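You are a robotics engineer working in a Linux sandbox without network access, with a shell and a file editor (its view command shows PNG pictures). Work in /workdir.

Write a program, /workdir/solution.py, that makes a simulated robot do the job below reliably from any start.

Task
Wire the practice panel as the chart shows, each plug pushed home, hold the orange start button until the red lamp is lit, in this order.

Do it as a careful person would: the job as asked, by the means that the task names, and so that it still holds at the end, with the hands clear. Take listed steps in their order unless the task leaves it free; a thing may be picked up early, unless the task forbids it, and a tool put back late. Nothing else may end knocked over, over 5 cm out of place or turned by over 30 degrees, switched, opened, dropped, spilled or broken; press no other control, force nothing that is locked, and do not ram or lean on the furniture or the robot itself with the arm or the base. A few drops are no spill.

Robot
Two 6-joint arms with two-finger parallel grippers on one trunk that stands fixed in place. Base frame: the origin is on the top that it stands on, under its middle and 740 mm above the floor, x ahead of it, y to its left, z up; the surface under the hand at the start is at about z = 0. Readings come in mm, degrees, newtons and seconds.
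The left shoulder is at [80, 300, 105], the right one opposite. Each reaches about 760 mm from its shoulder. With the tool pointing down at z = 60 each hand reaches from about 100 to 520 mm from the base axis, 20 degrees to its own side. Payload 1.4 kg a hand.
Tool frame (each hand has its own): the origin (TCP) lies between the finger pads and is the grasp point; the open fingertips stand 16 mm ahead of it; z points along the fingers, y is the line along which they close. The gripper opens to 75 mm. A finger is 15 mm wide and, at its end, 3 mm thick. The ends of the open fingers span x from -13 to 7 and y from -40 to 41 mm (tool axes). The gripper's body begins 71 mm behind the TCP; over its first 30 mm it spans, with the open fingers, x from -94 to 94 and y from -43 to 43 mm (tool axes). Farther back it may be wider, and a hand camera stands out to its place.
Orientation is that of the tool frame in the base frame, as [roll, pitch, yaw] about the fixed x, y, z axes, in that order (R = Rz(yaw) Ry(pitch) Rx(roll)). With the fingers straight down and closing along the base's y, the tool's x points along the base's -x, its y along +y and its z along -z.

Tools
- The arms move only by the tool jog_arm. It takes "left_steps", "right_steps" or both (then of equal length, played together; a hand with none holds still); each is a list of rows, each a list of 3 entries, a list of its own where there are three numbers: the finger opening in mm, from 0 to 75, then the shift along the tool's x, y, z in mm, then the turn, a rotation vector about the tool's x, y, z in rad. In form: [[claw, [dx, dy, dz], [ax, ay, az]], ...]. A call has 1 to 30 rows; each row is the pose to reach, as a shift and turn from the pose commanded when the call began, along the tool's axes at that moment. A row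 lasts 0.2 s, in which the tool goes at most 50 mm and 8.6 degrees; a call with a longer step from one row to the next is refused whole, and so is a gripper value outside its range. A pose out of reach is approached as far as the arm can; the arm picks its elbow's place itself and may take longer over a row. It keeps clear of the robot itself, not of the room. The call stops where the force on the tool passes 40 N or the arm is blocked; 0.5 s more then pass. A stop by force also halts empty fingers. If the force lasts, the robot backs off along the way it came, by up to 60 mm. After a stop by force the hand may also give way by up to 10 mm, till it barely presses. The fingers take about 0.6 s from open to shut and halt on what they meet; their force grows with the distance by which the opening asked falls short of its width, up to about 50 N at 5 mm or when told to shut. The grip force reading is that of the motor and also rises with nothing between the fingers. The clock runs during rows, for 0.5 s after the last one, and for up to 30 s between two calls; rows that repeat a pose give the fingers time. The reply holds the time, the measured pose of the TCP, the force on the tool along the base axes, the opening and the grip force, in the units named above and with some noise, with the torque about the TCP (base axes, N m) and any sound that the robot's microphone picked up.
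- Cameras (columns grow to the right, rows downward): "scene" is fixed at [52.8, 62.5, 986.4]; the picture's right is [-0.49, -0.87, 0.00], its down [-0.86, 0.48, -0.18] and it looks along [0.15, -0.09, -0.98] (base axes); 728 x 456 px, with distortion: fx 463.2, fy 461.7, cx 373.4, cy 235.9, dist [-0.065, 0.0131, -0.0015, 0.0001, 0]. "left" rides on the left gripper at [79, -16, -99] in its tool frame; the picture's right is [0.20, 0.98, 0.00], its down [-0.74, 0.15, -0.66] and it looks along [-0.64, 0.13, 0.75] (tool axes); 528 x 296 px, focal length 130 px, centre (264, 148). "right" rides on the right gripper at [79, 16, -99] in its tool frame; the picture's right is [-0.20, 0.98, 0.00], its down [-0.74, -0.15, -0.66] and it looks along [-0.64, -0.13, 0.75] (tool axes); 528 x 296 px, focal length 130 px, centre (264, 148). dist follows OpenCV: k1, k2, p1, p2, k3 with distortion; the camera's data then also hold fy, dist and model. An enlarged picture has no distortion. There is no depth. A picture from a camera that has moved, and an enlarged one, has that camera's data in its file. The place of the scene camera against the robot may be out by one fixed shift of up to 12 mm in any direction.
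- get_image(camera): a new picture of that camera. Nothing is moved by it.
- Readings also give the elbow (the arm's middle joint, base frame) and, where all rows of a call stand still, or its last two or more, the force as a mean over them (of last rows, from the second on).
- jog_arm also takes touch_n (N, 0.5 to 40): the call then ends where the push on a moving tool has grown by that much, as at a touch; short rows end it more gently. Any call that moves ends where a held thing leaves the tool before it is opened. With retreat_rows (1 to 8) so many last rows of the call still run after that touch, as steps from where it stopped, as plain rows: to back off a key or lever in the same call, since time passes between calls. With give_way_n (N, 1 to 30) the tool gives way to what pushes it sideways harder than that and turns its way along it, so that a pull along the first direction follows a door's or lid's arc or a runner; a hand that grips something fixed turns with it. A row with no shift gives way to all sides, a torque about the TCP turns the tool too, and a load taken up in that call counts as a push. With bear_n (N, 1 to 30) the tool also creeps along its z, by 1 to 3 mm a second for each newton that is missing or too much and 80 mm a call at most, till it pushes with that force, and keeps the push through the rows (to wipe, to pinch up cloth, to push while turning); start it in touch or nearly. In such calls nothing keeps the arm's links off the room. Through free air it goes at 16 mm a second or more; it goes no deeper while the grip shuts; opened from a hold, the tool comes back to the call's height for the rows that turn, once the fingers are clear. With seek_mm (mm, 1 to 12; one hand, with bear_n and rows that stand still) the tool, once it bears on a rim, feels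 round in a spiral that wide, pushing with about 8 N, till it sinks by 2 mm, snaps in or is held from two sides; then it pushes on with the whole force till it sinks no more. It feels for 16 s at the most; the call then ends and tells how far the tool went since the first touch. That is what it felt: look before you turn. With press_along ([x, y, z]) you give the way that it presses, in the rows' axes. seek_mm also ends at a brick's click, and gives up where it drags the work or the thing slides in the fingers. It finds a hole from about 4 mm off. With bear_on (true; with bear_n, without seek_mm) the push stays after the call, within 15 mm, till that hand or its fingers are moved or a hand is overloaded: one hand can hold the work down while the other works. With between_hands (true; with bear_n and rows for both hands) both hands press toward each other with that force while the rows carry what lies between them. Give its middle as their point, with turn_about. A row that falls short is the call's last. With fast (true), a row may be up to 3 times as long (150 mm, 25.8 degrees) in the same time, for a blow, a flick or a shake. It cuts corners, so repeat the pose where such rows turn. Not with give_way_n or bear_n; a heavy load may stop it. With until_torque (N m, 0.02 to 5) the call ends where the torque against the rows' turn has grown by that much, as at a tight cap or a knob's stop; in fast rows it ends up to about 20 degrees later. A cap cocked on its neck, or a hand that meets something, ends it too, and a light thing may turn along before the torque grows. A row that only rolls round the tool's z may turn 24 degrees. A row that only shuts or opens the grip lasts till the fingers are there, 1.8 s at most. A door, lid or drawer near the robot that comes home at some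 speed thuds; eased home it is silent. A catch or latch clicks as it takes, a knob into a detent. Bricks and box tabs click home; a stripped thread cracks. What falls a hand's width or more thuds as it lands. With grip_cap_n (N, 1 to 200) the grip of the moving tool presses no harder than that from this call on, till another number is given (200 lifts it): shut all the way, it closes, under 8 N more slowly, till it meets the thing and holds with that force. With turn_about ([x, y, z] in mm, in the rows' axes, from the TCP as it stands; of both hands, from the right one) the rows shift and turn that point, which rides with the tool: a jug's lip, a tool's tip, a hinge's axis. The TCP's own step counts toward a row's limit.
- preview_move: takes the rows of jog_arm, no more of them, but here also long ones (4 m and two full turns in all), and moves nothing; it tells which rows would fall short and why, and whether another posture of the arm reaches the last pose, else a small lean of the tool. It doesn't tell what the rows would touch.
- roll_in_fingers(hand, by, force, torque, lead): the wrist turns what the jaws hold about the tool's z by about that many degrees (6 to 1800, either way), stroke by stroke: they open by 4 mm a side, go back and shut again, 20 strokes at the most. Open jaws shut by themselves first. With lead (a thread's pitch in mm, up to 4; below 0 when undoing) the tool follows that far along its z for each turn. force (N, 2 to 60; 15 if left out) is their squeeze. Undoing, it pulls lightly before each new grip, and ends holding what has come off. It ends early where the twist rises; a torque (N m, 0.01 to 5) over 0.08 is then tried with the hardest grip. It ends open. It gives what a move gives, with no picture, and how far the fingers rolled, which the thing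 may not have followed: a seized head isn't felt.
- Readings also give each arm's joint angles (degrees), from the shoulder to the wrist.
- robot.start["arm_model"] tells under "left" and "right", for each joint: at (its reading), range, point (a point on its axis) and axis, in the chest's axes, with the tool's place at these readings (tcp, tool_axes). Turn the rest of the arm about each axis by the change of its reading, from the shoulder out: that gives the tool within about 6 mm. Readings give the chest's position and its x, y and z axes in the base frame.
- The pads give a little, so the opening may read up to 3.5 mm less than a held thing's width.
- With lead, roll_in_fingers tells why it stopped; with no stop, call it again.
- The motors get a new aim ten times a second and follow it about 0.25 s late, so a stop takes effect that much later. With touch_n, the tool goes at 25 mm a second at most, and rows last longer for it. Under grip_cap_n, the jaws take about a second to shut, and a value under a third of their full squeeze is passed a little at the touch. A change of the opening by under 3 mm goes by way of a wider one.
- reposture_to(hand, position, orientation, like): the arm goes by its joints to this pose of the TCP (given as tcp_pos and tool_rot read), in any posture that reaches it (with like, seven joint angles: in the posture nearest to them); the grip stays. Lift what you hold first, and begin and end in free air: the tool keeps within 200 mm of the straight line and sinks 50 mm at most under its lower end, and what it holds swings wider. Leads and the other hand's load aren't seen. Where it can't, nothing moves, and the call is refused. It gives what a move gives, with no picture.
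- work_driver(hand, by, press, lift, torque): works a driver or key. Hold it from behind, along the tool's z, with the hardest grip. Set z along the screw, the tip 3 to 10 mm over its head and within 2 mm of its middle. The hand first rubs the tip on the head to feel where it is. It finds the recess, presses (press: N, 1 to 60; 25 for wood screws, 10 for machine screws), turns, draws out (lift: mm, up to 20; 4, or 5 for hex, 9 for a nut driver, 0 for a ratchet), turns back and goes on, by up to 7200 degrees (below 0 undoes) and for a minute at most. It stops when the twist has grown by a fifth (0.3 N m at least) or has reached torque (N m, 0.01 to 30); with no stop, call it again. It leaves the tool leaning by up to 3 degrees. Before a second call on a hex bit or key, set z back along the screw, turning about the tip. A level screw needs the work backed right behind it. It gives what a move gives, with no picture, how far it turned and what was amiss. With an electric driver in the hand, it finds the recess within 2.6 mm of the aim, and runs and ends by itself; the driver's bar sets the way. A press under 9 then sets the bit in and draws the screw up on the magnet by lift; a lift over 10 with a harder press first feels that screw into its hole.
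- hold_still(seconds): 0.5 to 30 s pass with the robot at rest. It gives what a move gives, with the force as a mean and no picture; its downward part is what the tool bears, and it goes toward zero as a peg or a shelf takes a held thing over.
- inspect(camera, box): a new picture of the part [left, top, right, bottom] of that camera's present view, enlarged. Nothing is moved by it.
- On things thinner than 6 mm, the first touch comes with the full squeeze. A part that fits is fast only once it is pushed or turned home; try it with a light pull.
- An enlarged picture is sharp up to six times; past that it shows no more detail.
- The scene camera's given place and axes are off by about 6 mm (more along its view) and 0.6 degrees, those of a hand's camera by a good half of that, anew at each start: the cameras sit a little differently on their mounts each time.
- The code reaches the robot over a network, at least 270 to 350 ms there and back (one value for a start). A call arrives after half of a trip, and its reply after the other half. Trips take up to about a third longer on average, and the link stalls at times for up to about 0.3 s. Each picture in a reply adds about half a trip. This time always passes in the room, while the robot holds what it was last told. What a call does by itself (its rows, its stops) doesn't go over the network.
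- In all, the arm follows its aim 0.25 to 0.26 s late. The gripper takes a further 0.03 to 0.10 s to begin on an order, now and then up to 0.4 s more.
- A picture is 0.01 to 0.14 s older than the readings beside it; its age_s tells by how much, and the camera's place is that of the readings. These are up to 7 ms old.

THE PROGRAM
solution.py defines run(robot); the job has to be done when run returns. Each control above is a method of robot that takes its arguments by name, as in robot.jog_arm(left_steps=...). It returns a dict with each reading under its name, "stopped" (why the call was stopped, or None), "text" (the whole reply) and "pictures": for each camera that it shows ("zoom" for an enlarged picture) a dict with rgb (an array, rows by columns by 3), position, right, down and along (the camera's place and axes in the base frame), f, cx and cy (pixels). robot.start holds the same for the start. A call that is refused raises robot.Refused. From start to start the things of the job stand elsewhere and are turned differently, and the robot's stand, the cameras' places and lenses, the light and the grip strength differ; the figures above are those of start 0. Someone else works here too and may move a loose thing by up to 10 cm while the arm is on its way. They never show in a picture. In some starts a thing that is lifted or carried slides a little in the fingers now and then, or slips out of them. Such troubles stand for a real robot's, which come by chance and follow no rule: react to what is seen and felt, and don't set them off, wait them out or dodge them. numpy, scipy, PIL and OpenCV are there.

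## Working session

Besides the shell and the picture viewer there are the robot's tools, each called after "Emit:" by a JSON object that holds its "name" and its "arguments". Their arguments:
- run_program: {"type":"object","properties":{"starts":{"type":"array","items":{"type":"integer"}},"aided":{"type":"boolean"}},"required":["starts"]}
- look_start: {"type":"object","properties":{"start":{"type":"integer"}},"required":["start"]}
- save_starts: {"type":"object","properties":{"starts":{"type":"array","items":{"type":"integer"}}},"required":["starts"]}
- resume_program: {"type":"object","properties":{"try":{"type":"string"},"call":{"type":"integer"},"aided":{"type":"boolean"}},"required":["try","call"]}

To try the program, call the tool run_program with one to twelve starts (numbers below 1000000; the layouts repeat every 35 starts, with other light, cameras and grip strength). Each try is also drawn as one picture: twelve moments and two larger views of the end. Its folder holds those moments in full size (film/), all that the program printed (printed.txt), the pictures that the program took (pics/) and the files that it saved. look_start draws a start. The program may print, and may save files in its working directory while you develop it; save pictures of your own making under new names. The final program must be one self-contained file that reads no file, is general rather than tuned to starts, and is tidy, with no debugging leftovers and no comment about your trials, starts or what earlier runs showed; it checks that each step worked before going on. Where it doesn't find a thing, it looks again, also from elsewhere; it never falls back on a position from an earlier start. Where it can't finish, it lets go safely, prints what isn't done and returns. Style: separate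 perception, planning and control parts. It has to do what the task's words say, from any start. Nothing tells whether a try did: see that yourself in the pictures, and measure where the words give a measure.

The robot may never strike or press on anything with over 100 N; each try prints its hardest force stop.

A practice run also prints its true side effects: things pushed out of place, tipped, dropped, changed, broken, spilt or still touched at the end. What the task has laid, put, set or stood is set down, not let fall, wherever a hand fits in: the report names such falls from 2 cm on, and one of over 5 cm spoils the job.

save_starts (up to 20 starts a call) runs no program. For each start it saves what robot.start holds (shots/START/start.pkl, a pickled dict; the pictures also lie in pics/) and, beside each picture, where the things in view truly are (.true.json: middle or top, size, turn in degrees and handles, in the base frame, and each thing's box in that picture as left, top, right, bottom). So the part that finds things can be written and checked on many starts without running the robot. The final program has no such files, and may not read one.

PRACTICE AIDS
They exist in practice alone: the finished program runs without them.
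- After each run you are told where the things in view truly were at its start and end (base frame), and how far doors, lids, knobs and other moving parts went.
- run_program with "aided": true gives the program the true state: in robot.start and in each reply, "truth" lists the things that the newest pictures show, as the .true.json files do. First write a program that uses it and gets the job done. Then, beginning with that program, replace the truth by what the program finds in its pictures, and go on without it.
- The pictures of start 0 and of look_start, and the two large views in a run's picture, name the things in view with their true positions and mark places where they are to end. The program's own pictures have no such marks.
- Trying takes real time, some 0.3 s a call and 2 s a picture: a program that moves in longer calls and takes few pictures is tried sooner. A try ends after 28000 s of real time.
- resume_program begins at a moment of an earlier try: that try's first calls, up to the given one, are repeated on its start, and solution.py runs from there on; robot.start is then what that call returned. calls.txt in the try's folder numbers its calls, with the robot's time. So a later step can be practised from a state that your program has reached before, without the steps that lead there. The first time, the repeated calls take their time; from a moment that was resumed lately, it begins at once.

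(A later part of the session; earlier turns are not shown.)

View /workdir/dev/v.png

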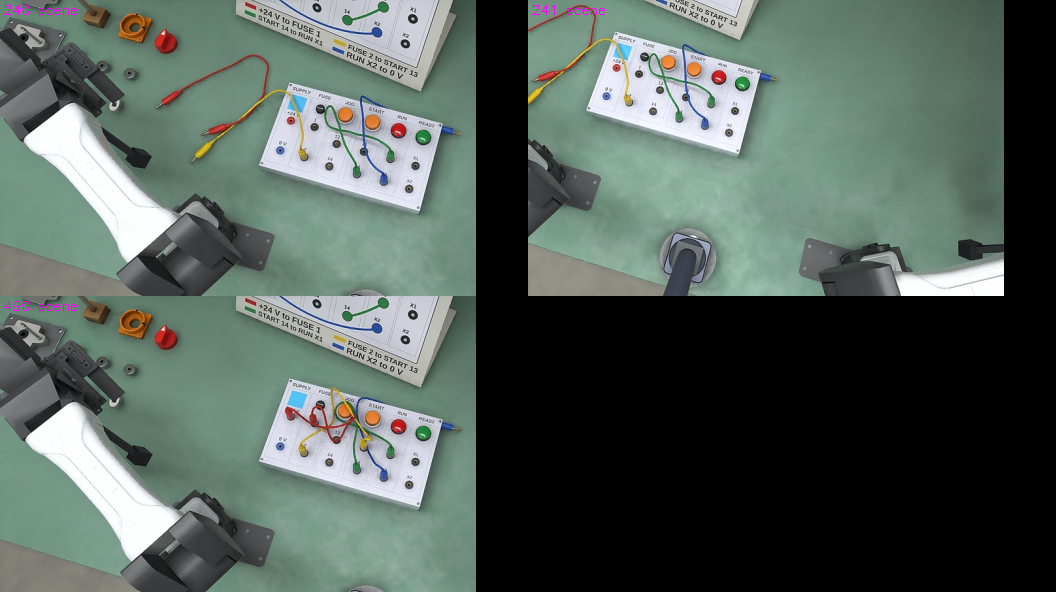

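```bash
cd /workdir && ls && wc -l parts/*
```

```text
build.py
dev
parts
parts_v1
parts_v2
parts_v3
pics
runs
shots
solution.py
src
start0
   150 parts/a_geometry.py
   197 parts/b_models.py
   173 parts/c_pictures.py
   170 parts/d_panel.py
   279 parts/e_plugs.py
   332 parts/f_planning.py
   169 parts/g_control.py
   425 parts/h_skills.py
   314 parts/i_job.py
  2209 total
```

```bash
cd /workdir && cat parts/i_job.py && cat parts/h_skills.py
```

```text
# ======================================================================================================
# The job
# ======================================================================================================

SIDES = ('left', 'right')
SCENE_DOUBT, HAND_DOUBT = (0.7, 12.0), (4.0, 20.0)
SEARCH_SPOTS = np.array([(x, side * y, 0.0) for side in (1, -1) for x, y in
                         [(0, 70), (-20, 210), (-150, 90), (140, 130), (-170, 260), (-40, 380), (130, 330), (-170, 410)]])
MOST_SETBACKS = 18


@dataclass
class Step:
    """A plan for one plug: a worker takes it, and plugs it in or lays it where the plugger can take it."""
    cost: float
    failures: int
    worker: Worker
    plugger: Worker
    plug: np.ndarray
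    grasp: Choice
    socket: str


class Job:
    def __init__(self, robot):
        self.rig, self.workers, self.wiring, self.lamp_lit = Rig(robot), [], None, False
        self.room = self.scene = None
        self.doubtful, self.looked_over = set(), False
        self.last_seen, self.failed_steps, self.setbacks, self.moved = {}, [], [], []

    # --- Getting to know the place ---

    def find_robot_pose(self):
        """The robot's pose in the panel's frame. If no camera finds the panel, the arms are drawn up."""
        for _ in range(4):
            for camera, doubt in zip(('scene', *SIDES), (SCENE_DOUBT, HAND_DOUBT, HAND_DOUBT)):
                picture = self.rig.picture(camera)
                place = find_panel(View(picture, camera_pose(picture), doubt))
                if place is not None:
                    return inv(place)
            for arm in (Arm(self.rig, name, IDENTITY) for name in SIDES):
                arm.move([arm.q + [0, -12, 0, 0, 0, 0]], 0.5)
        raise Setback('the panel was not found')

    def look_down(self, points):
        """An enlarged view from the scene camera."""
        return View(self.rig.picture('scene', self.scene, points), self.scene.pose, SCENE_DOUBT)

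    def note_chart(self, view):
        place, wiring = read_chart(view)
        self.room.chart = place if self.room.chart is None else self.room.chart
        self.wiring = self.wiring or wiring

    def study_chart(self):
        """Read the chart with the scene camera, or else with the hands' cameras from several places."""
        for attempt in range(3):
            if self.room.chart is None:
                sheet = cube(np.mean(CHART_ZONE, 0), np.ptp(CHART_ZONE, axis=0) / 2)
            else:
                sheet = apply(self.room.chart, [on_chart(x, y) for x in (-100, 100) for y in (-170, 170)])
            self.note_chart(self.look_down(sheet))
            for worker in self.workers:
                choices = worker.planner.outlooks(sheet.mean(0), [230.0, 290.0], 40, (55, 70, 85)) if self.wiring is None else []
                for choice in worker.planner.unlike(choices, 3)[attempt:attempt + 1]:
                    with suppress(Setback):
                        worker.travel(choice.tool, WIDE_OPEN)
                        self.note_chart(worker.arm.look(sheet))
                    worker.rest()
            if self.wiring:
                return
        raise Setback('the chart could not be read')

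    def survey(self):
        robot_pose, picture = self.find_robot_pose(), self.rig.start['pictures']['scene']
        self.room, self.scene = Room(robot_pose[:3, 3]), View(picture, robot_pose @ camera_pose(picture), SCENE_DOUBT)
        locate_on_panel(self.scene)
        self.note_chart(self.scene)
        left, right = (Arm(self.rig, name, robot_pose) for name in SIDES)
        self.workers = [Worker(self.room, left, right), Worker(self.room, right, left)]
        for worker, partner in zip(self.workers, self.workers[::-1]):
            worker.partner = partner
            worker.rest()
        for worker in self.workers:
            worker.calibrate()
            worker.rest()
        if self.wiring is None:
            self.study_chart()

    # --- Finding the loose plugs ---

    def loose_plugs(self, views, colour):
        plugs = []
        sightings = sum((find_lying_plugs(view, colour, unlikely_pixels(view, self.room)) for view in views), [])
        for sighting in sorted(sightings, key=lambda s: -s.worth):
            if all(length(sighting.middle - other.middle) > 10 for other in plugs):
                plugs.append(sighting)
        return [sighting.pose for sighting in plugs]

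    def search_from_above(self):
        views = [self.look_down(cube(np.array([-20, y, 0]), [230, 250, 0])) for y in (200, -200)]
        found = {colour: self.loose_plugs(views, colour) for colour in self.open_leads()}
        self.last_seen.update({colour: plugs for colour, plugs in found.items() if plugs})
        return found

    def search_spot(self, spot, colour):
        """Look at a spot with a hand's camera. On and beside the panel, where a plug may hang or lean, from several sides."""
        options = [(worker, worker.planner.outlooks(spot, [130.0, 180.0], 35)) for worker in self.workers]
        worker, choices = min(options, key=lambda option: option[1][0].cost if option[1] else np.inf)
        near_panel, choices, views = self.room.solid_distance(spot) < 100, worker.planner.unlike(choices, 3), []
        worker.partner.rest()
        for choice in choices if near_panel else choices[self.setbacks.count(colour) % max(len(choices), 1):][:1]:
            with suppress(Setback):
                worker.travel(choice.tool, WIDE_OPEN)
                views.append(worker.sight(cube(spot + 30 * UP, [110, 110, 30])))
        pairs = sorted(combinations(views, 2), key=lambda pair: abs(angle_between(pair[0].eye - spot, pair[1].eye - spot) - 55))
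        plugs = self.loose_plugs(views, colour)
        for pair in pairs[:2]:
            plugs = plugs or [sighting.pose for sighting in find_plugs_in_space(pair, colour, self.room, spot)]
        return plugs

    def search_by_hand(self, colour):
        """Look over the table with the hands' cameras, beginning near where the lead was last."""
        known = [plug[:3, 3] for plug in self.last_seen.get(colour, [])] + [top_of(socket) for socket in self.wiring[colour]]
        try:
            for spot in sorted(SEARCH_SPOTS, key=lambda spot: length(spot - known).min() + length(spot - known[0]) / 2):
                plugs = self.search_spot(spot, colour)
                if plugs:
                    self.last_seen[colour] = plugs
                    return plugs
            return []
        finally:
            self.clear_hands()

    # --- Wiring ---

    def open_sockets(self, colour):
        return [socket for socket in self.wiring[colour] if socket not in self.room.seated]

    def open_leads(self):
        """The leads that are still to be wired, from right to left: a finished lead's loop hangs over the sockets near it."""
        return sorted(filter(self.open_sockets, self.wiring), key=lambda c: np.mean([SOCKETS[s][1] for s in self.open_sockets(c)]))

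    def anchor(self, colour):
        return next((top_of(socket) + BOOT_END * UP for socket in self.wiring[colour] if socket in self.room.seated), None)

    def far_end(self, colour, plug, plugs):
        ends = [self.anchor(colour)] + [apply(other, [0, 0, -BOOT_END]) for other in plugs if other is not plug]
        return next((end for end in ends if end is not None), plug[:3, 3])

    def choose_step(self, colour, plugs, others):
        """The cheapest way to get one of the plugs into a socket.

        The lead draws its other plug toward the panel, so the nearer plug and the nearer socket come first."""
        steps = []
        reaches = {(plugger, socket): plugger.planner.insertions(held_plug(BEST_GRIP_ANGLE), socket, self.anchor(colour))[:1]
                   for plugger in self.workers for socket in self.open_sockets(colour)}
        for worker, plug in product(self.workers, plugs):
            failures = sum(who is worker and length(where - plug[:3, 3]) < 12 for who, where in self.failed_steps)
            grasps = worker.planner.grasps(plug, [other for other in others if length(other[:3, 3] - plug[:3, 3]) > 12])
            for (plugger, socket), insertions in reaches.items():
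                if grasps and insertions:
                    far = length(np.mean(plugs, 0)[:3, 3] - top_of(socket)) / 10 + min(self.room.solid_distance(plug[:3, 3]), 120) / 3
                    cost = grasps[0].cost + insertions[0].cost + far + 8 * failures + 12 * (plugger is not worker)
                    steps.append(Step(cost, failures, worker, plugger, plug, grasps[0], socket))
        return min(steps, key=lambda step: step.cost, default=None)

    def hand_over(self, worker, taker, near, others=()):
        """Lay the held plug on the table where the taker can take it well."""
        worker.check_grip()
        berths = worker.planner.berths(worker.held, near, others, worker.anchor)
        if not berths:
            raise Setback(f'there is no place to lay the {worker.colour} plug down')
        worker.lay_down(taker.planner.handiest(berths, worker.held))

    def clear_hands(self, others=()):
        """Leave the hands empty and out of the way, whatever they were doing."""
        for worker in sorted(self.workers, key=lambda worker: not worker.watching):
            if worker.held is not None:
                with suppress(Setback):
                    self.hand_over(worker, worker, worker.arm.tool[:3, 3], others)
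            if worker.arm.opening < RELEASE_OPENING:
                worker.let_go()
            with suppress(Setback):
                worker.rest()

    def find_step(self, colour):
        """Find the lead's loose plugs and plan for one. Gives the step and the poses of all other loose plugs."""
        found = self.search_from_above()
        step = self.choose_step(colour, found[colour], sum(found.values(), []))
        if step is None or step.failures >= 2:
            found[colour] = self.search_by_hand(colour)
            step = self.choose_step(colour, found[colour], sum(found.values(), []))
        if step is None and found[colour]:
            raise Setback(f'no {colour} plug lies where a hand can take it')
        if step is None:
            self.doubtful.update(self.open_sockets(colour))
            raise Setback(f'no loose {colour} plug was found')
        worker = step.worker
        worker.colour, worker.anchor, worker.far_end = colour, self.anchor(colour), self.far_end(colour, step.plug, found[colour])
        return step, [other for other in sum(found.values(), []) if length(other[:3, 3] - step.plug[:3, 3]) > 12]

    def carry_out(self, step, others):
        """Take a plug and plug it in. One that is held barely or the wrong way round is first brought to a better place."""
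        worker, may_move = step.worker, self.moved.count(step.worker.colour) < 3
        grasp = worker.take(step.plug, step.grasp, others)
        if may_move and is_shallow(grasp) and grasp.tool[2, 3] < PANEL_TOP and worker.drag(step.plugger):
            self.moved.append(worker.colour)
            return
        worker.pick_up(grasp)
        if step.plugger is not worker or may_move and not -30 < grip_angle(worker.held) < 120:
            self.moved.append(worker.colour)
            self.hand_over(worker, step.plugger, top_of(step.socket), others)
        elif not worker.insert(step.socket):
            self.doubtful.add(step.socket)

    def wire_one(self, colour):
        """Get one more plug of a lead into its socket, or at least to a better place."""
        step, others = self.find_step(colour)
        self.lamp_lit = self.looked_over = False
        try:
            self.carry_out(step, others)
        except Setback:
            self.failed_steps.append((step.worker, step.plug[:3, 3]))
            if step.worker.held is None and length(step.worker.arm.tool[:2, 3] - top_of(step.socket)[:2]) < 25:
                self.doubtful.add(step.socket)
            raise
        finally:
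            self.clear_hands(others)

    def check_socket(self, socket):
        """See whether the right plug is home in a socket, and plug it in anew if it stands out."""
        colour = next(colour for colour, pair in self.wiring.items() if socket in pair)
        self.room.seated.pop(socket, None)
        reaches = [(worker, worker.planner.insertions(held_plug(BEST_GRIP_ANGLE), socket)) for worker in self.workers]
        worker = min(reaches, key=lambda reach: reach[1][0].cost if reach[1] else np.inf)[0]
        worker.colour, worker.anchor, worker.far_end = colour, self.anchor(colour), self.anchor(colour)
        try:
            rise = worker.examine(socket)
            if is_home(rise):
                self.room.seated[socket] = colour
            elif rise is not None:
                self.lamp_lit = self.looked_over = False
                if not worker.reseat(socket, rise):
                    raise Setback(f'the {colour} plug is not home in socket {socket}')
            self.doubtful.remove(socket)
        finally:
            self.clear_hands()

    def look_over(self):
        """See that no lead has drawn a plug out of its socket meanwhile."""
        unseen = set(self.room.seated)
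        for worker in self.workers:
            unseen = worker.look_over(unseen)
            worker.rest()
        self.doubtful.update(unseen)
        self.looked_over = True

    # --- Starting the circuit ---

    def start_circuit(self):
        presses = [(worker, press) for worker in self.workers for press in
                   worker.planner.unlike(worker.planner.presses(top_of('START'), top_of('RUN')), 2)]
        if not presses:
            raise Setback('no hand reaches the start button')
        worker, press = sorted(presses, key=lambda option: option[1].cost)[self.setbacks.count('button') % len(presses)]
        self.looked_over = False
        try:
            self.lamp_lit = worker.hold_start(press)
        finally:
            self.clear_hands()
        if not self.lamp_lit:
            raise Setback('the red lamp did not light')

    # --- The whole ---

    def due_tasks(self):
        """What is to be done, by name. The wiring is looked over when it is whole, and again after the button."""
        tasks = {socket: partial(self.check_socket, socket) for socket in sorted(self.doubtful)}
        tasks.update({colour: partial(self.wire_one, colour) for colour in self.open_leads()
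                      if not self.doubtful & set(self.open_sockets(colour))})
        if not tasks and not self.looked_over:
            return {'look': self.look_over}
        return tasks if tasks or self.lamp_lit else {'button': self.start_circuit}

    def work(self):
        """Do one task after another, putting off those that keep failing, until all is done or too much has gone wrong."""
        for _ in range(60):
            tasks = self.due_tasks()
            if not tasks or len(self.setbacks) >= MOST_SETBACKS:
                return
            name = min(tasks, key=lambda name: self.setbacks.count(name) // 3)
< truncated lines 292-426 >
...s = [worker.sight(cube(top_of(socket) + 15 * UP, [45, 45, 20])) for worker in lookers]
        rises = [find_standing_plug(view, self.colour, socket) for view in views if view.located]
        rises = [rise for rise in rises if rise is not None]
        return np.mean(rises) if rises else None

    def examine(self, socket):
        """How far a plug stands out of a socket, looked at from several sides; None if the socket is empty."""
        rises = []
        for choice in self.planner.unlike(self.planner.outlooks(top_of(socket) + 15 * UP, [110.0, 150.0], 25, (25, 40)), 4):
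            with suppress(Setback):
                self.travel(choice.tool, WIDE_OPEN)
                rises += [rise for rise in [self.sight_rise(socket)] if rise is not None]
            if len(rises) > 1 or rises and rises[0] < HOME_TOLERANCE / 2:
                break
        return np.mean(rises) if rises else None

    def look_over(self, sockets):
        """Which of some sockets are not seen to have their plugs home, from a few places well clear of the leads."""
        unseen = set(sockets)
        choices = self.planner.outlooks(PANEL_TOP * UP + [-20, 0, 0], [190.0, 240.0], 70, (25, 40, 55))
        for choice in self.planner.unlike(choices, 2):
            with suppress(Setback):
                if unseen:
                    self.travel(choice.tool, WIDE_OPEN)
                    self.sight(cube(PANEL_TOP * UP, [115, 180, 0]))
                for socket in sorted(unseen):
                    self.colour = self.room.seated[socket]
                    unseen -= {socket} if is_home(self.sight_rise(socket)) else set()
        return unseen

    def check_grip(self):
        if not HELD_GAPS[0] < self.arm.gap < HELD_GAPS[1]:
            self.held = None
            raise Setback(f'the {self.colour} plug is not in the fingers')

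    def sight_held(self, own=None, side=None):
        """See how the plug lies in the fingers, in a view of the hand's own camera and maybe one from the side."""
        self.check_grip()
        own = own or self.arm.look_at_hand(cube(PINCH + [12, 0, 10], [36, 12, 30]))
        own.pose = self.arm.model.seat
        if side:
            side.pose = inv(self.arm.tool) @ side.pose
        for views in [[own, side], [side], [own]] if side else [[own]]:
            sighting = find_held_plug(views, self.colour, self.held)
            if sighting:
                self.held = sighting.pose
                return sighting

    def sight_socket(self, socket):
        """Where the held pin's tip is from the top of a socket, by pictures that show both."""
        close, wide = (np.r_[disc(top_of(socket), radius), apply(self.arm.tool, cube(PINCH, 10))] for radius in (52, 130))
        own = self.sight(close)
        if not own.located and not self.sight(wide).located:
            raise Setback(f'the {self.arm.name} camera does not make out the panel around socket {socket}')
        self.sight_held(own, self.partner.sight(close) if self.partner.watching else None)
        return apply(self.arm.tool @ self.held, PIN_TIP) - top_of(socket)

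    # --- Picking up and laying down ---

    def can_take(self, grasp):
        over, down = self.arm.model.solve(np.array([shifted(grasp.tool, rise * grasp.way) for rise in (30, -4)]))[0]
        route = self.planner.route(over, PICK_OPENING)
        return route is not None and self.arm.can_follow([*route, down])

    def choose_grasp(self, plug, others):
        """A good grasp near the hand's present pose that the robot agrees to."""
        for _ in range(6):
            choices = self.planner.grasps(plug, others)[:40]
            if not choices:
                break
            grasp = min(choices, key=lambda c: c.cost + length(change_between(self.arm.tool, c.tool)[:3]) / 30)
            if self.can_take(grasp):
                return grasp
            self.planner.shun(grasp.tool)
        raise Setback(f'the {self.arm.name} hand cannot take the {self.colour} plug where it lies')

    def approach(self, plug, grasp, others):
        """Come close over a loose plug, following it by sight unless the panel hides it. Gives its pose and the grasp."""
        for _ in range(4):
            self.travel(shifted(grasp.tool, 70 * grasp.way), PICK_OPENING)
            seen = self.sight_lying(plug, 130)
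            if not seen and not self.room.hides(self.arm.camera[:3, 3], apply(plug, PLUG_ENDS[0])):
                raise Setback(f'no {self.colour} plug lies under the {self.arm.name} hand')
            before, (plug, others) = grasp, seen or (plug, others)
            grasp = self.choose_grasp(plug, others)
            if length(change_between(before.tool, grasp.tool)) < 45:
                self.arm.opening = grasp.opening
                self.arm.settle(shifted(grasp.tool, 24 * grasp.way), PINCH, 3)
                before, (plug, others) = grasp, self.sight_lying(plug, 55) or (plug, others)
                grasp = self.choose_grasp(plug, others)
                if length(change_between(before.tool, grasp.tool)) < 20:
                    return plug, grasp
        raise Setback(f'the {self.colour} plug does not lie still')

    def grip(self, held):
        self.arm.set_fingers(0, grip_cap_n=200)
        self.held = held
        self.check_grip()

    def let_go(self):
        self.arm.set_fingers(RELEASE_OPENING)
        self.held = None
        self.lift(60)

    def take(self, plug, grasp, others):
        """Set the fingertips on the ground to both sides of a loose plug and grip it. Gives the grasp that was used."""
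        arm = self.arm
        plug, grasp = self.approach(plug, grasp, others)
        arm.opening = grasp.opening
        try:
            arm.settle(shifted(grasp.tool, 13 * grasp.way), PINCH, 1.5)
            arm.glide(shifted(grasp.tool, -2 * grasp.way), 0.15, pressing=True)
            arm.bear(shifted(grasp.tool, -2 * UP), SHUT_TIPS, 2.5)
            self.grip(held_plug(grip_angle(inv(arm.tool) @ plug)))
        except Setback:
            self.planner.shun(grasp.tool)
            raise
        return grasp

    def pick_up(self, grasp):
        self.arm.glide(shifted(self.arm.tool, 40 * grasp.way))
        self.sight_held()

    def drag(self, taker):
        """Slide the gripped plug along the table to where the taker can take it better. Tells whether there was room."""
        drags = self.planner.drags(self.held, self.anchor)
        if drags:
            end = taker.planner.handiest(drags, self.held).tool
            for tool in (shifted(self.arm.tool, 5 * UP), end, shifted(end, -5 * UP)):
                self.arm.glide(tool, 0.2)
            self.let_go()
        return bool(drags)

    def lay_down(self, berth):
        self.travel(shifted(berth.tool, 50 * UP))
        self.arm.glide(shifted(berth.tool, -2 * UP), 0.2, pressing=True)
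        self.let_go()

    # --- Turning the plug in the fingers ---

    def pivot(self, toward):
        """Turn the plug in a light grip by leading its pin against the panel's wall until it lies flat on it."""
        arm = self.arm
        choices = self.planner.pivots(self.held, arm.tool[:3, 3], toward, self.far_end, self.anchor)
        if not choices:
            raise Setback('there is no place to turn the plug')
        end, way = choices[0].tool, choices[0].way
        start = self.planner.pivot_start(self.held, end, way)
        self.travel(shifted(start, 45 * UP))
        self.sight(disc(apply(end, PINCH) - 50 * way - 13 * UP, 85))
        self.check_grip()
        arm.settle(start, PINCH, 2)
        arm.set_fingers(0, grip_cap_n=2)
        try:
            beyond, apart = 10.0, np.inf
            for _ in range(5):
                arm.glide(shifted(end, -beyond * way), 0.1, pressing=True)
                before, apart = apart, (apply(arm.tool, PINCH) - apply(end, PINCH)) @ way + 3.5
                if apart < 0 or before - apart < 0.6:
                    break
                beyond += min(1.5 + 1.2 * apart, 6)
            pressed = arm.tool
            arm.glide(shifted(pressed, -4 * way), pressing=True)
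        finally:
            arm.set_fingers(0, grip_cap_n=200)
        self.held = held_plug(grip_angle(inv(pressed) @ frame(-UP, way, UP)), grip_place(self.held)[0] - 1, 2.5)
        arm.glide(shifted(arm.tool, 12 * way))
        self.lift(50)
        self.sight_held()

    def is_straight(self):
        return bool(GRIP_ANGLES[0] < grip_angle(self.held) < GRIP_ANGLES[1])

    def straighten(self, toward):
        """Bring the plug nearly in line with the fingers."""
        for _ in range(4):
            if not self.is_straight():
                self.pivot(toward)
        if not self.is_straight():
            raise Setback(f'the {self.colour} plug does not turn in the fingers')

    # --- Plugging in ---

    def upright(self):
        """The tool's rotation in which the held plug points straight down."""
        return turn_onto((self.arm.tool @ self.held)[:3, 2], -UP) @ self.arm.tool[:3, :3]

    def line_up(self, socket):
        """Bring the pin's tip just over the socket's hole."""
        arm = self.arm
        for step in range(7):
            off = self.sight_socket(socket)
            lean, tip = angle_between((arm.tool @ self.held)[:3, 2], -UP), apply(self.held, PIN_TIP)
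            if not GRIP_ANGLES[0] - 5 < grip_angle(self.held) < GRIP_ANGLES[1] + 4:
                raise Setback(f'the {self.colour} plug lies askew in the fingers')
            if off[2] < -2:
                self.lift(20)
            elif length(off[:2]) < 0.7 + 0.12 * step and off[2] < 6.5 and lean < 3:
                return
            else:
                height = 6 if off[2] > 14 else 3.5
                R = self.upright() if height > 5 or lean > 1.8 else arm.tool[:3, :3]
                arm.settle(placed(R, tip, top_of(socket) + height * UP), tip, 0.1 + 0.12 * height)

    def enter(self, socket):
        """Lower the pin gently. Tells whether it went into the socket."""
        hindrance = self.arm.bear(shifted(self.arm.tool, -11 * UP), apply(self.held, PIN_TIP), 3, 0.08)
        off = self.sight_socket(socket)
        if hindrance:
            raise Setback(f'the {self.arm.name} hand {hindrance}')
        return off[2] < -3 and length(off[:2]) < 3

    def push_home(self, socket):
        """Push a plug whose pin is in the socket until it snaps in. Tells whether it went as deep as it should."""
        arm, front, since = self.arm, self.held[:3, 3], len(self.arm.rig.sounds)
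        home, snapped = placed(self.upright(), front, top_of(socket)), False
        for force in (EASY_FORCE, SNAP_FORCE):
            hindrance, snapped = arm.bear(home, front, force), arm.rig.heard('snap', since)
            if hindrance == MET or snapped:
                break
        arm.bear(home, front, 2, 0.3)
        self.check_grip()
        self.sight(disc(top_of(socket), 52))
        return apply(arm.tool, front)[2] - SOCKET_TOP < (2.1 if snapped else 1.0)

    def sweep(self, socket):
        """Draw the held plug out, and push aside with it any lead that hangs over the socket and gets under its front."""
        self.lift(30)
        self.line_up(socket)
        if self.arm.move(self.planner.stir(self.held), 0.25) == MET:
            raise Setback(f'the {self.arm.name} hand {MET}')

    def plug_in(self, socket, blocked=False):
        """Lead the pin into the socket and push it home. Tells whether that worked; if not, the plug is held above."""
        with suppress(Setback):
            for _ in range(3):
                if blocked:
                    self.sweep(socket)
                self.line_up(socket)
                blocked = self.enter(socket)
                if blocked and self.push_home(socket):
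                    return True
                if not blocked:
                    self.lift(20)
        self.check_grip()
        self.lift(45)
        return False

    def leave_seated(self, socket):
        """Let go of a plug in a socket. Tells whether it is then seen to be home."""
        self.room.seated[socket] = self.colour
        self.planner.shunned.clear()
        self.let_go()
        return is_home(self.sight_rise(socket))

    def insert(self, socket):
        """Put the held plug into a socket, from one side after another. Tells whether it was seen to stay home."""
        tried = []
        for _ in range(3):
            self.partner.rest()
            self.straighten(top_of(socket))
            choices = self.planner.insertions(self.held, socket, self.anchor)
            if not choices:
                raise Setback(f'the {self.arm.name} hand cannot reach socket {socket}')
            tool = min(choices, key=lambda c: c.cost + 5 * sum(length(change_between(c.tool, t)[:3]) < 35 for t in tried)).tool
            with suppress(Setback):
                self.travel(shifted(tool, (PIN_LENGTH + 30) * UP))
                self.check_grip()
                self.partner.watch(socket)
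                if self.plug_in(socket):
                    return self.leave_seated(socket)
            self.check_grip()
            tried += [tool] * self.is_straight()
        raise Setback(f'the {self.colour} plug does not go into socket {socket}')

    def reseat(self, socket, rise):
        """Take hold of a plug that stands out of its socket, and plug it in anew. Tells whether it was seen to stay home."""
        held = held_plug(BEST_GRIP_ANGLE, sunk=3.0)
        choices = self.planner.insertions(held, socket)
        if not choices:
            raise Setback(f'the {self.arm.name} hand cannot reach socket {socket}')
        self.travel(shifted(choices[0].tool, 60 * UP), PICK_OPENING)
        self.partner.watch(socket)
        try:
            for height in (35, rise):
                self.sight(disc(top_of(socket), 70))
                self.arm.settle(shifted(choices[0].tool, height * UP), PINCH, 1.2)
        except Setback:
            self.planner.shun(choices[0].tool)
            self.let_go()
            raise
        self.grip(held)
        return self.leave_seated(socket) if self.plug_in(socket, blocked=True) else self.insert(socket)

    # --- Pressing the button ---

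    def hold_start(self, press):
        """Hold START down until the RUN lamp is seen to light. Tells whether it did."""
        arm, around = self.arm, disc((top_of('START') + top_of('RUN')) / 2, 85)
        self.travel(shifted(press.tool, 70 * UP), 0)
        for height in (20, 4):
            self.sight(around)
            arm.settle(shifted(press.tool, height * UP), SHUT_TIPS, 1.5)
        try:
            if not self.sight(around).located:
                raise Setback(f'the {arm.name} camera does not make out the button')
            for force in (5, 5, 9, 9, 14, 14):
                arm.bear(shifted(press.tool, -BUTTON_TRAVEL * UP), SHUT_TIPS, force)
                arm.rig.call('hold_still', seconds=2)
                if lamp_is_lit(self.sight(around)):
                    return True
            return False
        finally:
            self.lift(70)
```

```bash
cd /workdir && sed -n 285,320p parts/i_job.py && sed -n 1,125p parts/h_skills.py
```

```text
    def work(self):
        """Do one task after another, putting off those that keep failing, until all is done or too much has gone wrong."""
        for _ in range(60):
            tasks = self.due_tasks()
            if not tasks or len(self.setbacks) >= MOST_SETBACKS:
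                return
            name = min(tasks, key=lambda name: self.setbacks.count(name) // 3)
            try:
                tasks[name]()
            except Setback as setback:
                print(f'Setback: {setback}.')
                self.setbacks.append(name)

    def report(self):
        if self.wiring is None:
            return 'Not done: nothing is wired and the start button was not pressed.'
        missing = [f'{colour} plug in {socket}' for colour in self.wiring for socket in self.wiring[colour]
                   if socket in self.doubtful or socket not in self.room.seated]
        missing += [] if self.lamp_lit else ['start button held until the red lamp is lit']
        return f"Not done: {', '.join(missing)}." if missing else 'Done: the panel is wired and the red lamp was lit.'


def run(robot):
    job = Job(robot)
    try:
        job.survey()
        job.work()
    except Setback as setback:
        print(f'Stopped: {setback}.')
    print(job.report())
# ======================================================================================================
# Skills: what one arm does by sight
# ======================================================================================================

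HOME_TOLERANCE = 1.3


def is_home(rise):
    return rise is not None and rise < HOME_TOLERANCE


class Worker:
    """An arm with its planner and its camera. Its partner works the other arm, and watches when it plugs in.

    held is the pose of the plug in its fingers. far_end is where the lead's other plug is, and anchor the same
    if that one is seated."""

    def __init__(self, room, arm, other):
        self.room, self.arm, self.planner = room, arm, Planner(room, arm, other)
        self.partner = self.colour = self.held = self.anchor = self.far_end = None
        self.seats, self.resting, self.watching = [], False, False

    def travel(self, goal, opening=None):
        """Go to a tool pose by a free route."""
        arm, loaded = self.arm, self.held is not None
        arm.opening, arm.model.fix = arm.opening if opening is None else opening, IDENTITY
        self.resting = self.watching = False
        for _ in range(2):
            route = self.planner.route(arm.model.solve(goal)[0], max(arm.gap, arm.opening), self.held, self.anchor if loaded else None)
            if route is None:
                raise Setback(f'the {arm.name} arm has no free route')
            hindrance = arm.move(route, 0.7 if loaded else 1.0)
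            if hindrance == MET:
                break
            if length(arm.tool[:3, 3] - goal[:3, 3]) < 15:
                return
        self.planner.shun(goal)
        raise Setback(f'the {arm.name} arm {hindrance or SHORT} on its way')

    def lift(self, height):
        """Raise the tool straight up, as far as the arm can."""
        for rise in (height, height / 2, height / 4):
            with suppress(Setback):
                return self.arm.glide(shifted(self.arm.tool, rise * UP))

    def rest(self):
        """Draw the arm back to its own side."""
        for choice in [] if self.resting else self.planner.rests()[:4]:
            try:
                self.travel(choice.tool, WIDE_OPEN)
                self.resting = True
                break
            except Setback:
                self.lift(30)
        if not self.resting:
            raise Setback(f'the {self.arm.name} arm cannot draw back')

    # --- Seeing ---

    def sight(self, points):
        """Look at some points. If the panel is in the view, learn from it where the hand truly is."""
        view = self.arm.look(points)
        if locate_on_panel(view):
            self.arm.model.learn(self.arm.q, view.pose)
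        return view

    def sight_fingers(self):
        """Learn where the camera sits on the hand from the open fingers, until two pictures agree on it."""
        arm = self.arm
        if len(self.seats) < 2 or np.sort(length(np.array(self.seats) - arm.model.seat[:3, 3]))[1] > 0.7:
            seat = find_camera_seat(arm.look_at_hand(cube(FINGER_MARK * [1, 0, 0.7], [1, 60, 22])), arm.gap)
            if seat is not None:
                self.seats.append(seat[:3, 3])
                arm.model.seat = pose(seat[:3, :3], np.median(self.seats, 0))

    def calibrate(self):
        """Learn the camera's seat and the arm's errors from several views of the fingers and the panel."""
        self.sight_fingers()
        for choice in self.planner.unlike(self.planner.outlooks(PANEL_TOP * UP, [130.0, 190.0], 45), 9):
            with suppress(Setback):
                self.travel(choice.tool, WIDE_OPEN)
                self.sight_fingers()
                self.sight(cube(PANEL_TOP * UP, [115, 180, 0]))
            if len(self.arm.model.sightings) >= 4:
                break

    def watch(self, socket):
        """Go to where the camera has a socket and the partner's plug in view from the side, if it can."""
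        for choice in self.planner.unlike(self.planner.lookouts(top_of(socket))[:80], 3):
            with suppress(Setback):
                self.travel(choice.tool, WIDE_OPEN)
                self.watching = self.sight(disc(top_of(socket), 90)).located
            if self.watching:
                break

    def sight_lying(self, plug, radius):
        """The loose plug that is nearest to where one was, and the other plugs in view; or None."""
        middle = apply(plug, PLUG_MIDDLE)
        for wider in (1, 1.6):
            near_panel = radius > 100 and self.room.solid_distance(middle) < 50
            view = (self.sight if near_panel else self.arm.look)(disc(middle, wider * radius))
            ignored = unlikely_pixels(view, self.room)
            found = {colour: find_lying_plugs(view, colour, ignored, plug if colour == self.colour else None)
                     for colour in LEAD_COLOURS}
            found[self.colour].sort(key=lambda sighting: length(sighting.middle - middle) - 30 * sighting.worth)
            if found[self.colour] and length(found[self.colour][0].middle - middle) < radius:
                return found[self.colour].pop(0).pose, [sighting.pose for sighting in sum(found.values(), [])]

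    def sight_rise(self, socket):
        """How far a plug stands out of a socket that is in view; None if none is seen in it."""
        lookers = [self] + [self.partner] * self.partner.watching
        views = [worker.sight(cube(top_of(socket) + 15 * UP, [45, 45, 20])) for worker in lookers]
        rises = [find_standing_plug(view, self.colour, socket) for view in views if view.located]
        rises = [rise for rise in rises if rise is not None]
        return np.mean(rises) if rises else None

    def examine(self, socket):
        """How far a plug stands out of a socket, looked at from several sides; None if the socket is empty."""
        rises = []
        for choice in self.planner.unlike(self.planner.outlooks(top_of(socket) + 15 * UP, [110.0, 150.0], 25, (25, 40)), 4):
            with suppress(Setback):
                self.travel(choice.tool, WIDE_OPEN)
                rises += [rise for rise in [self.sight_rise(socket)] if rise is not None]
            if len(rises) > 1 or rises and rises[0] < HOME_TOLERANCE / 2:
                break
```

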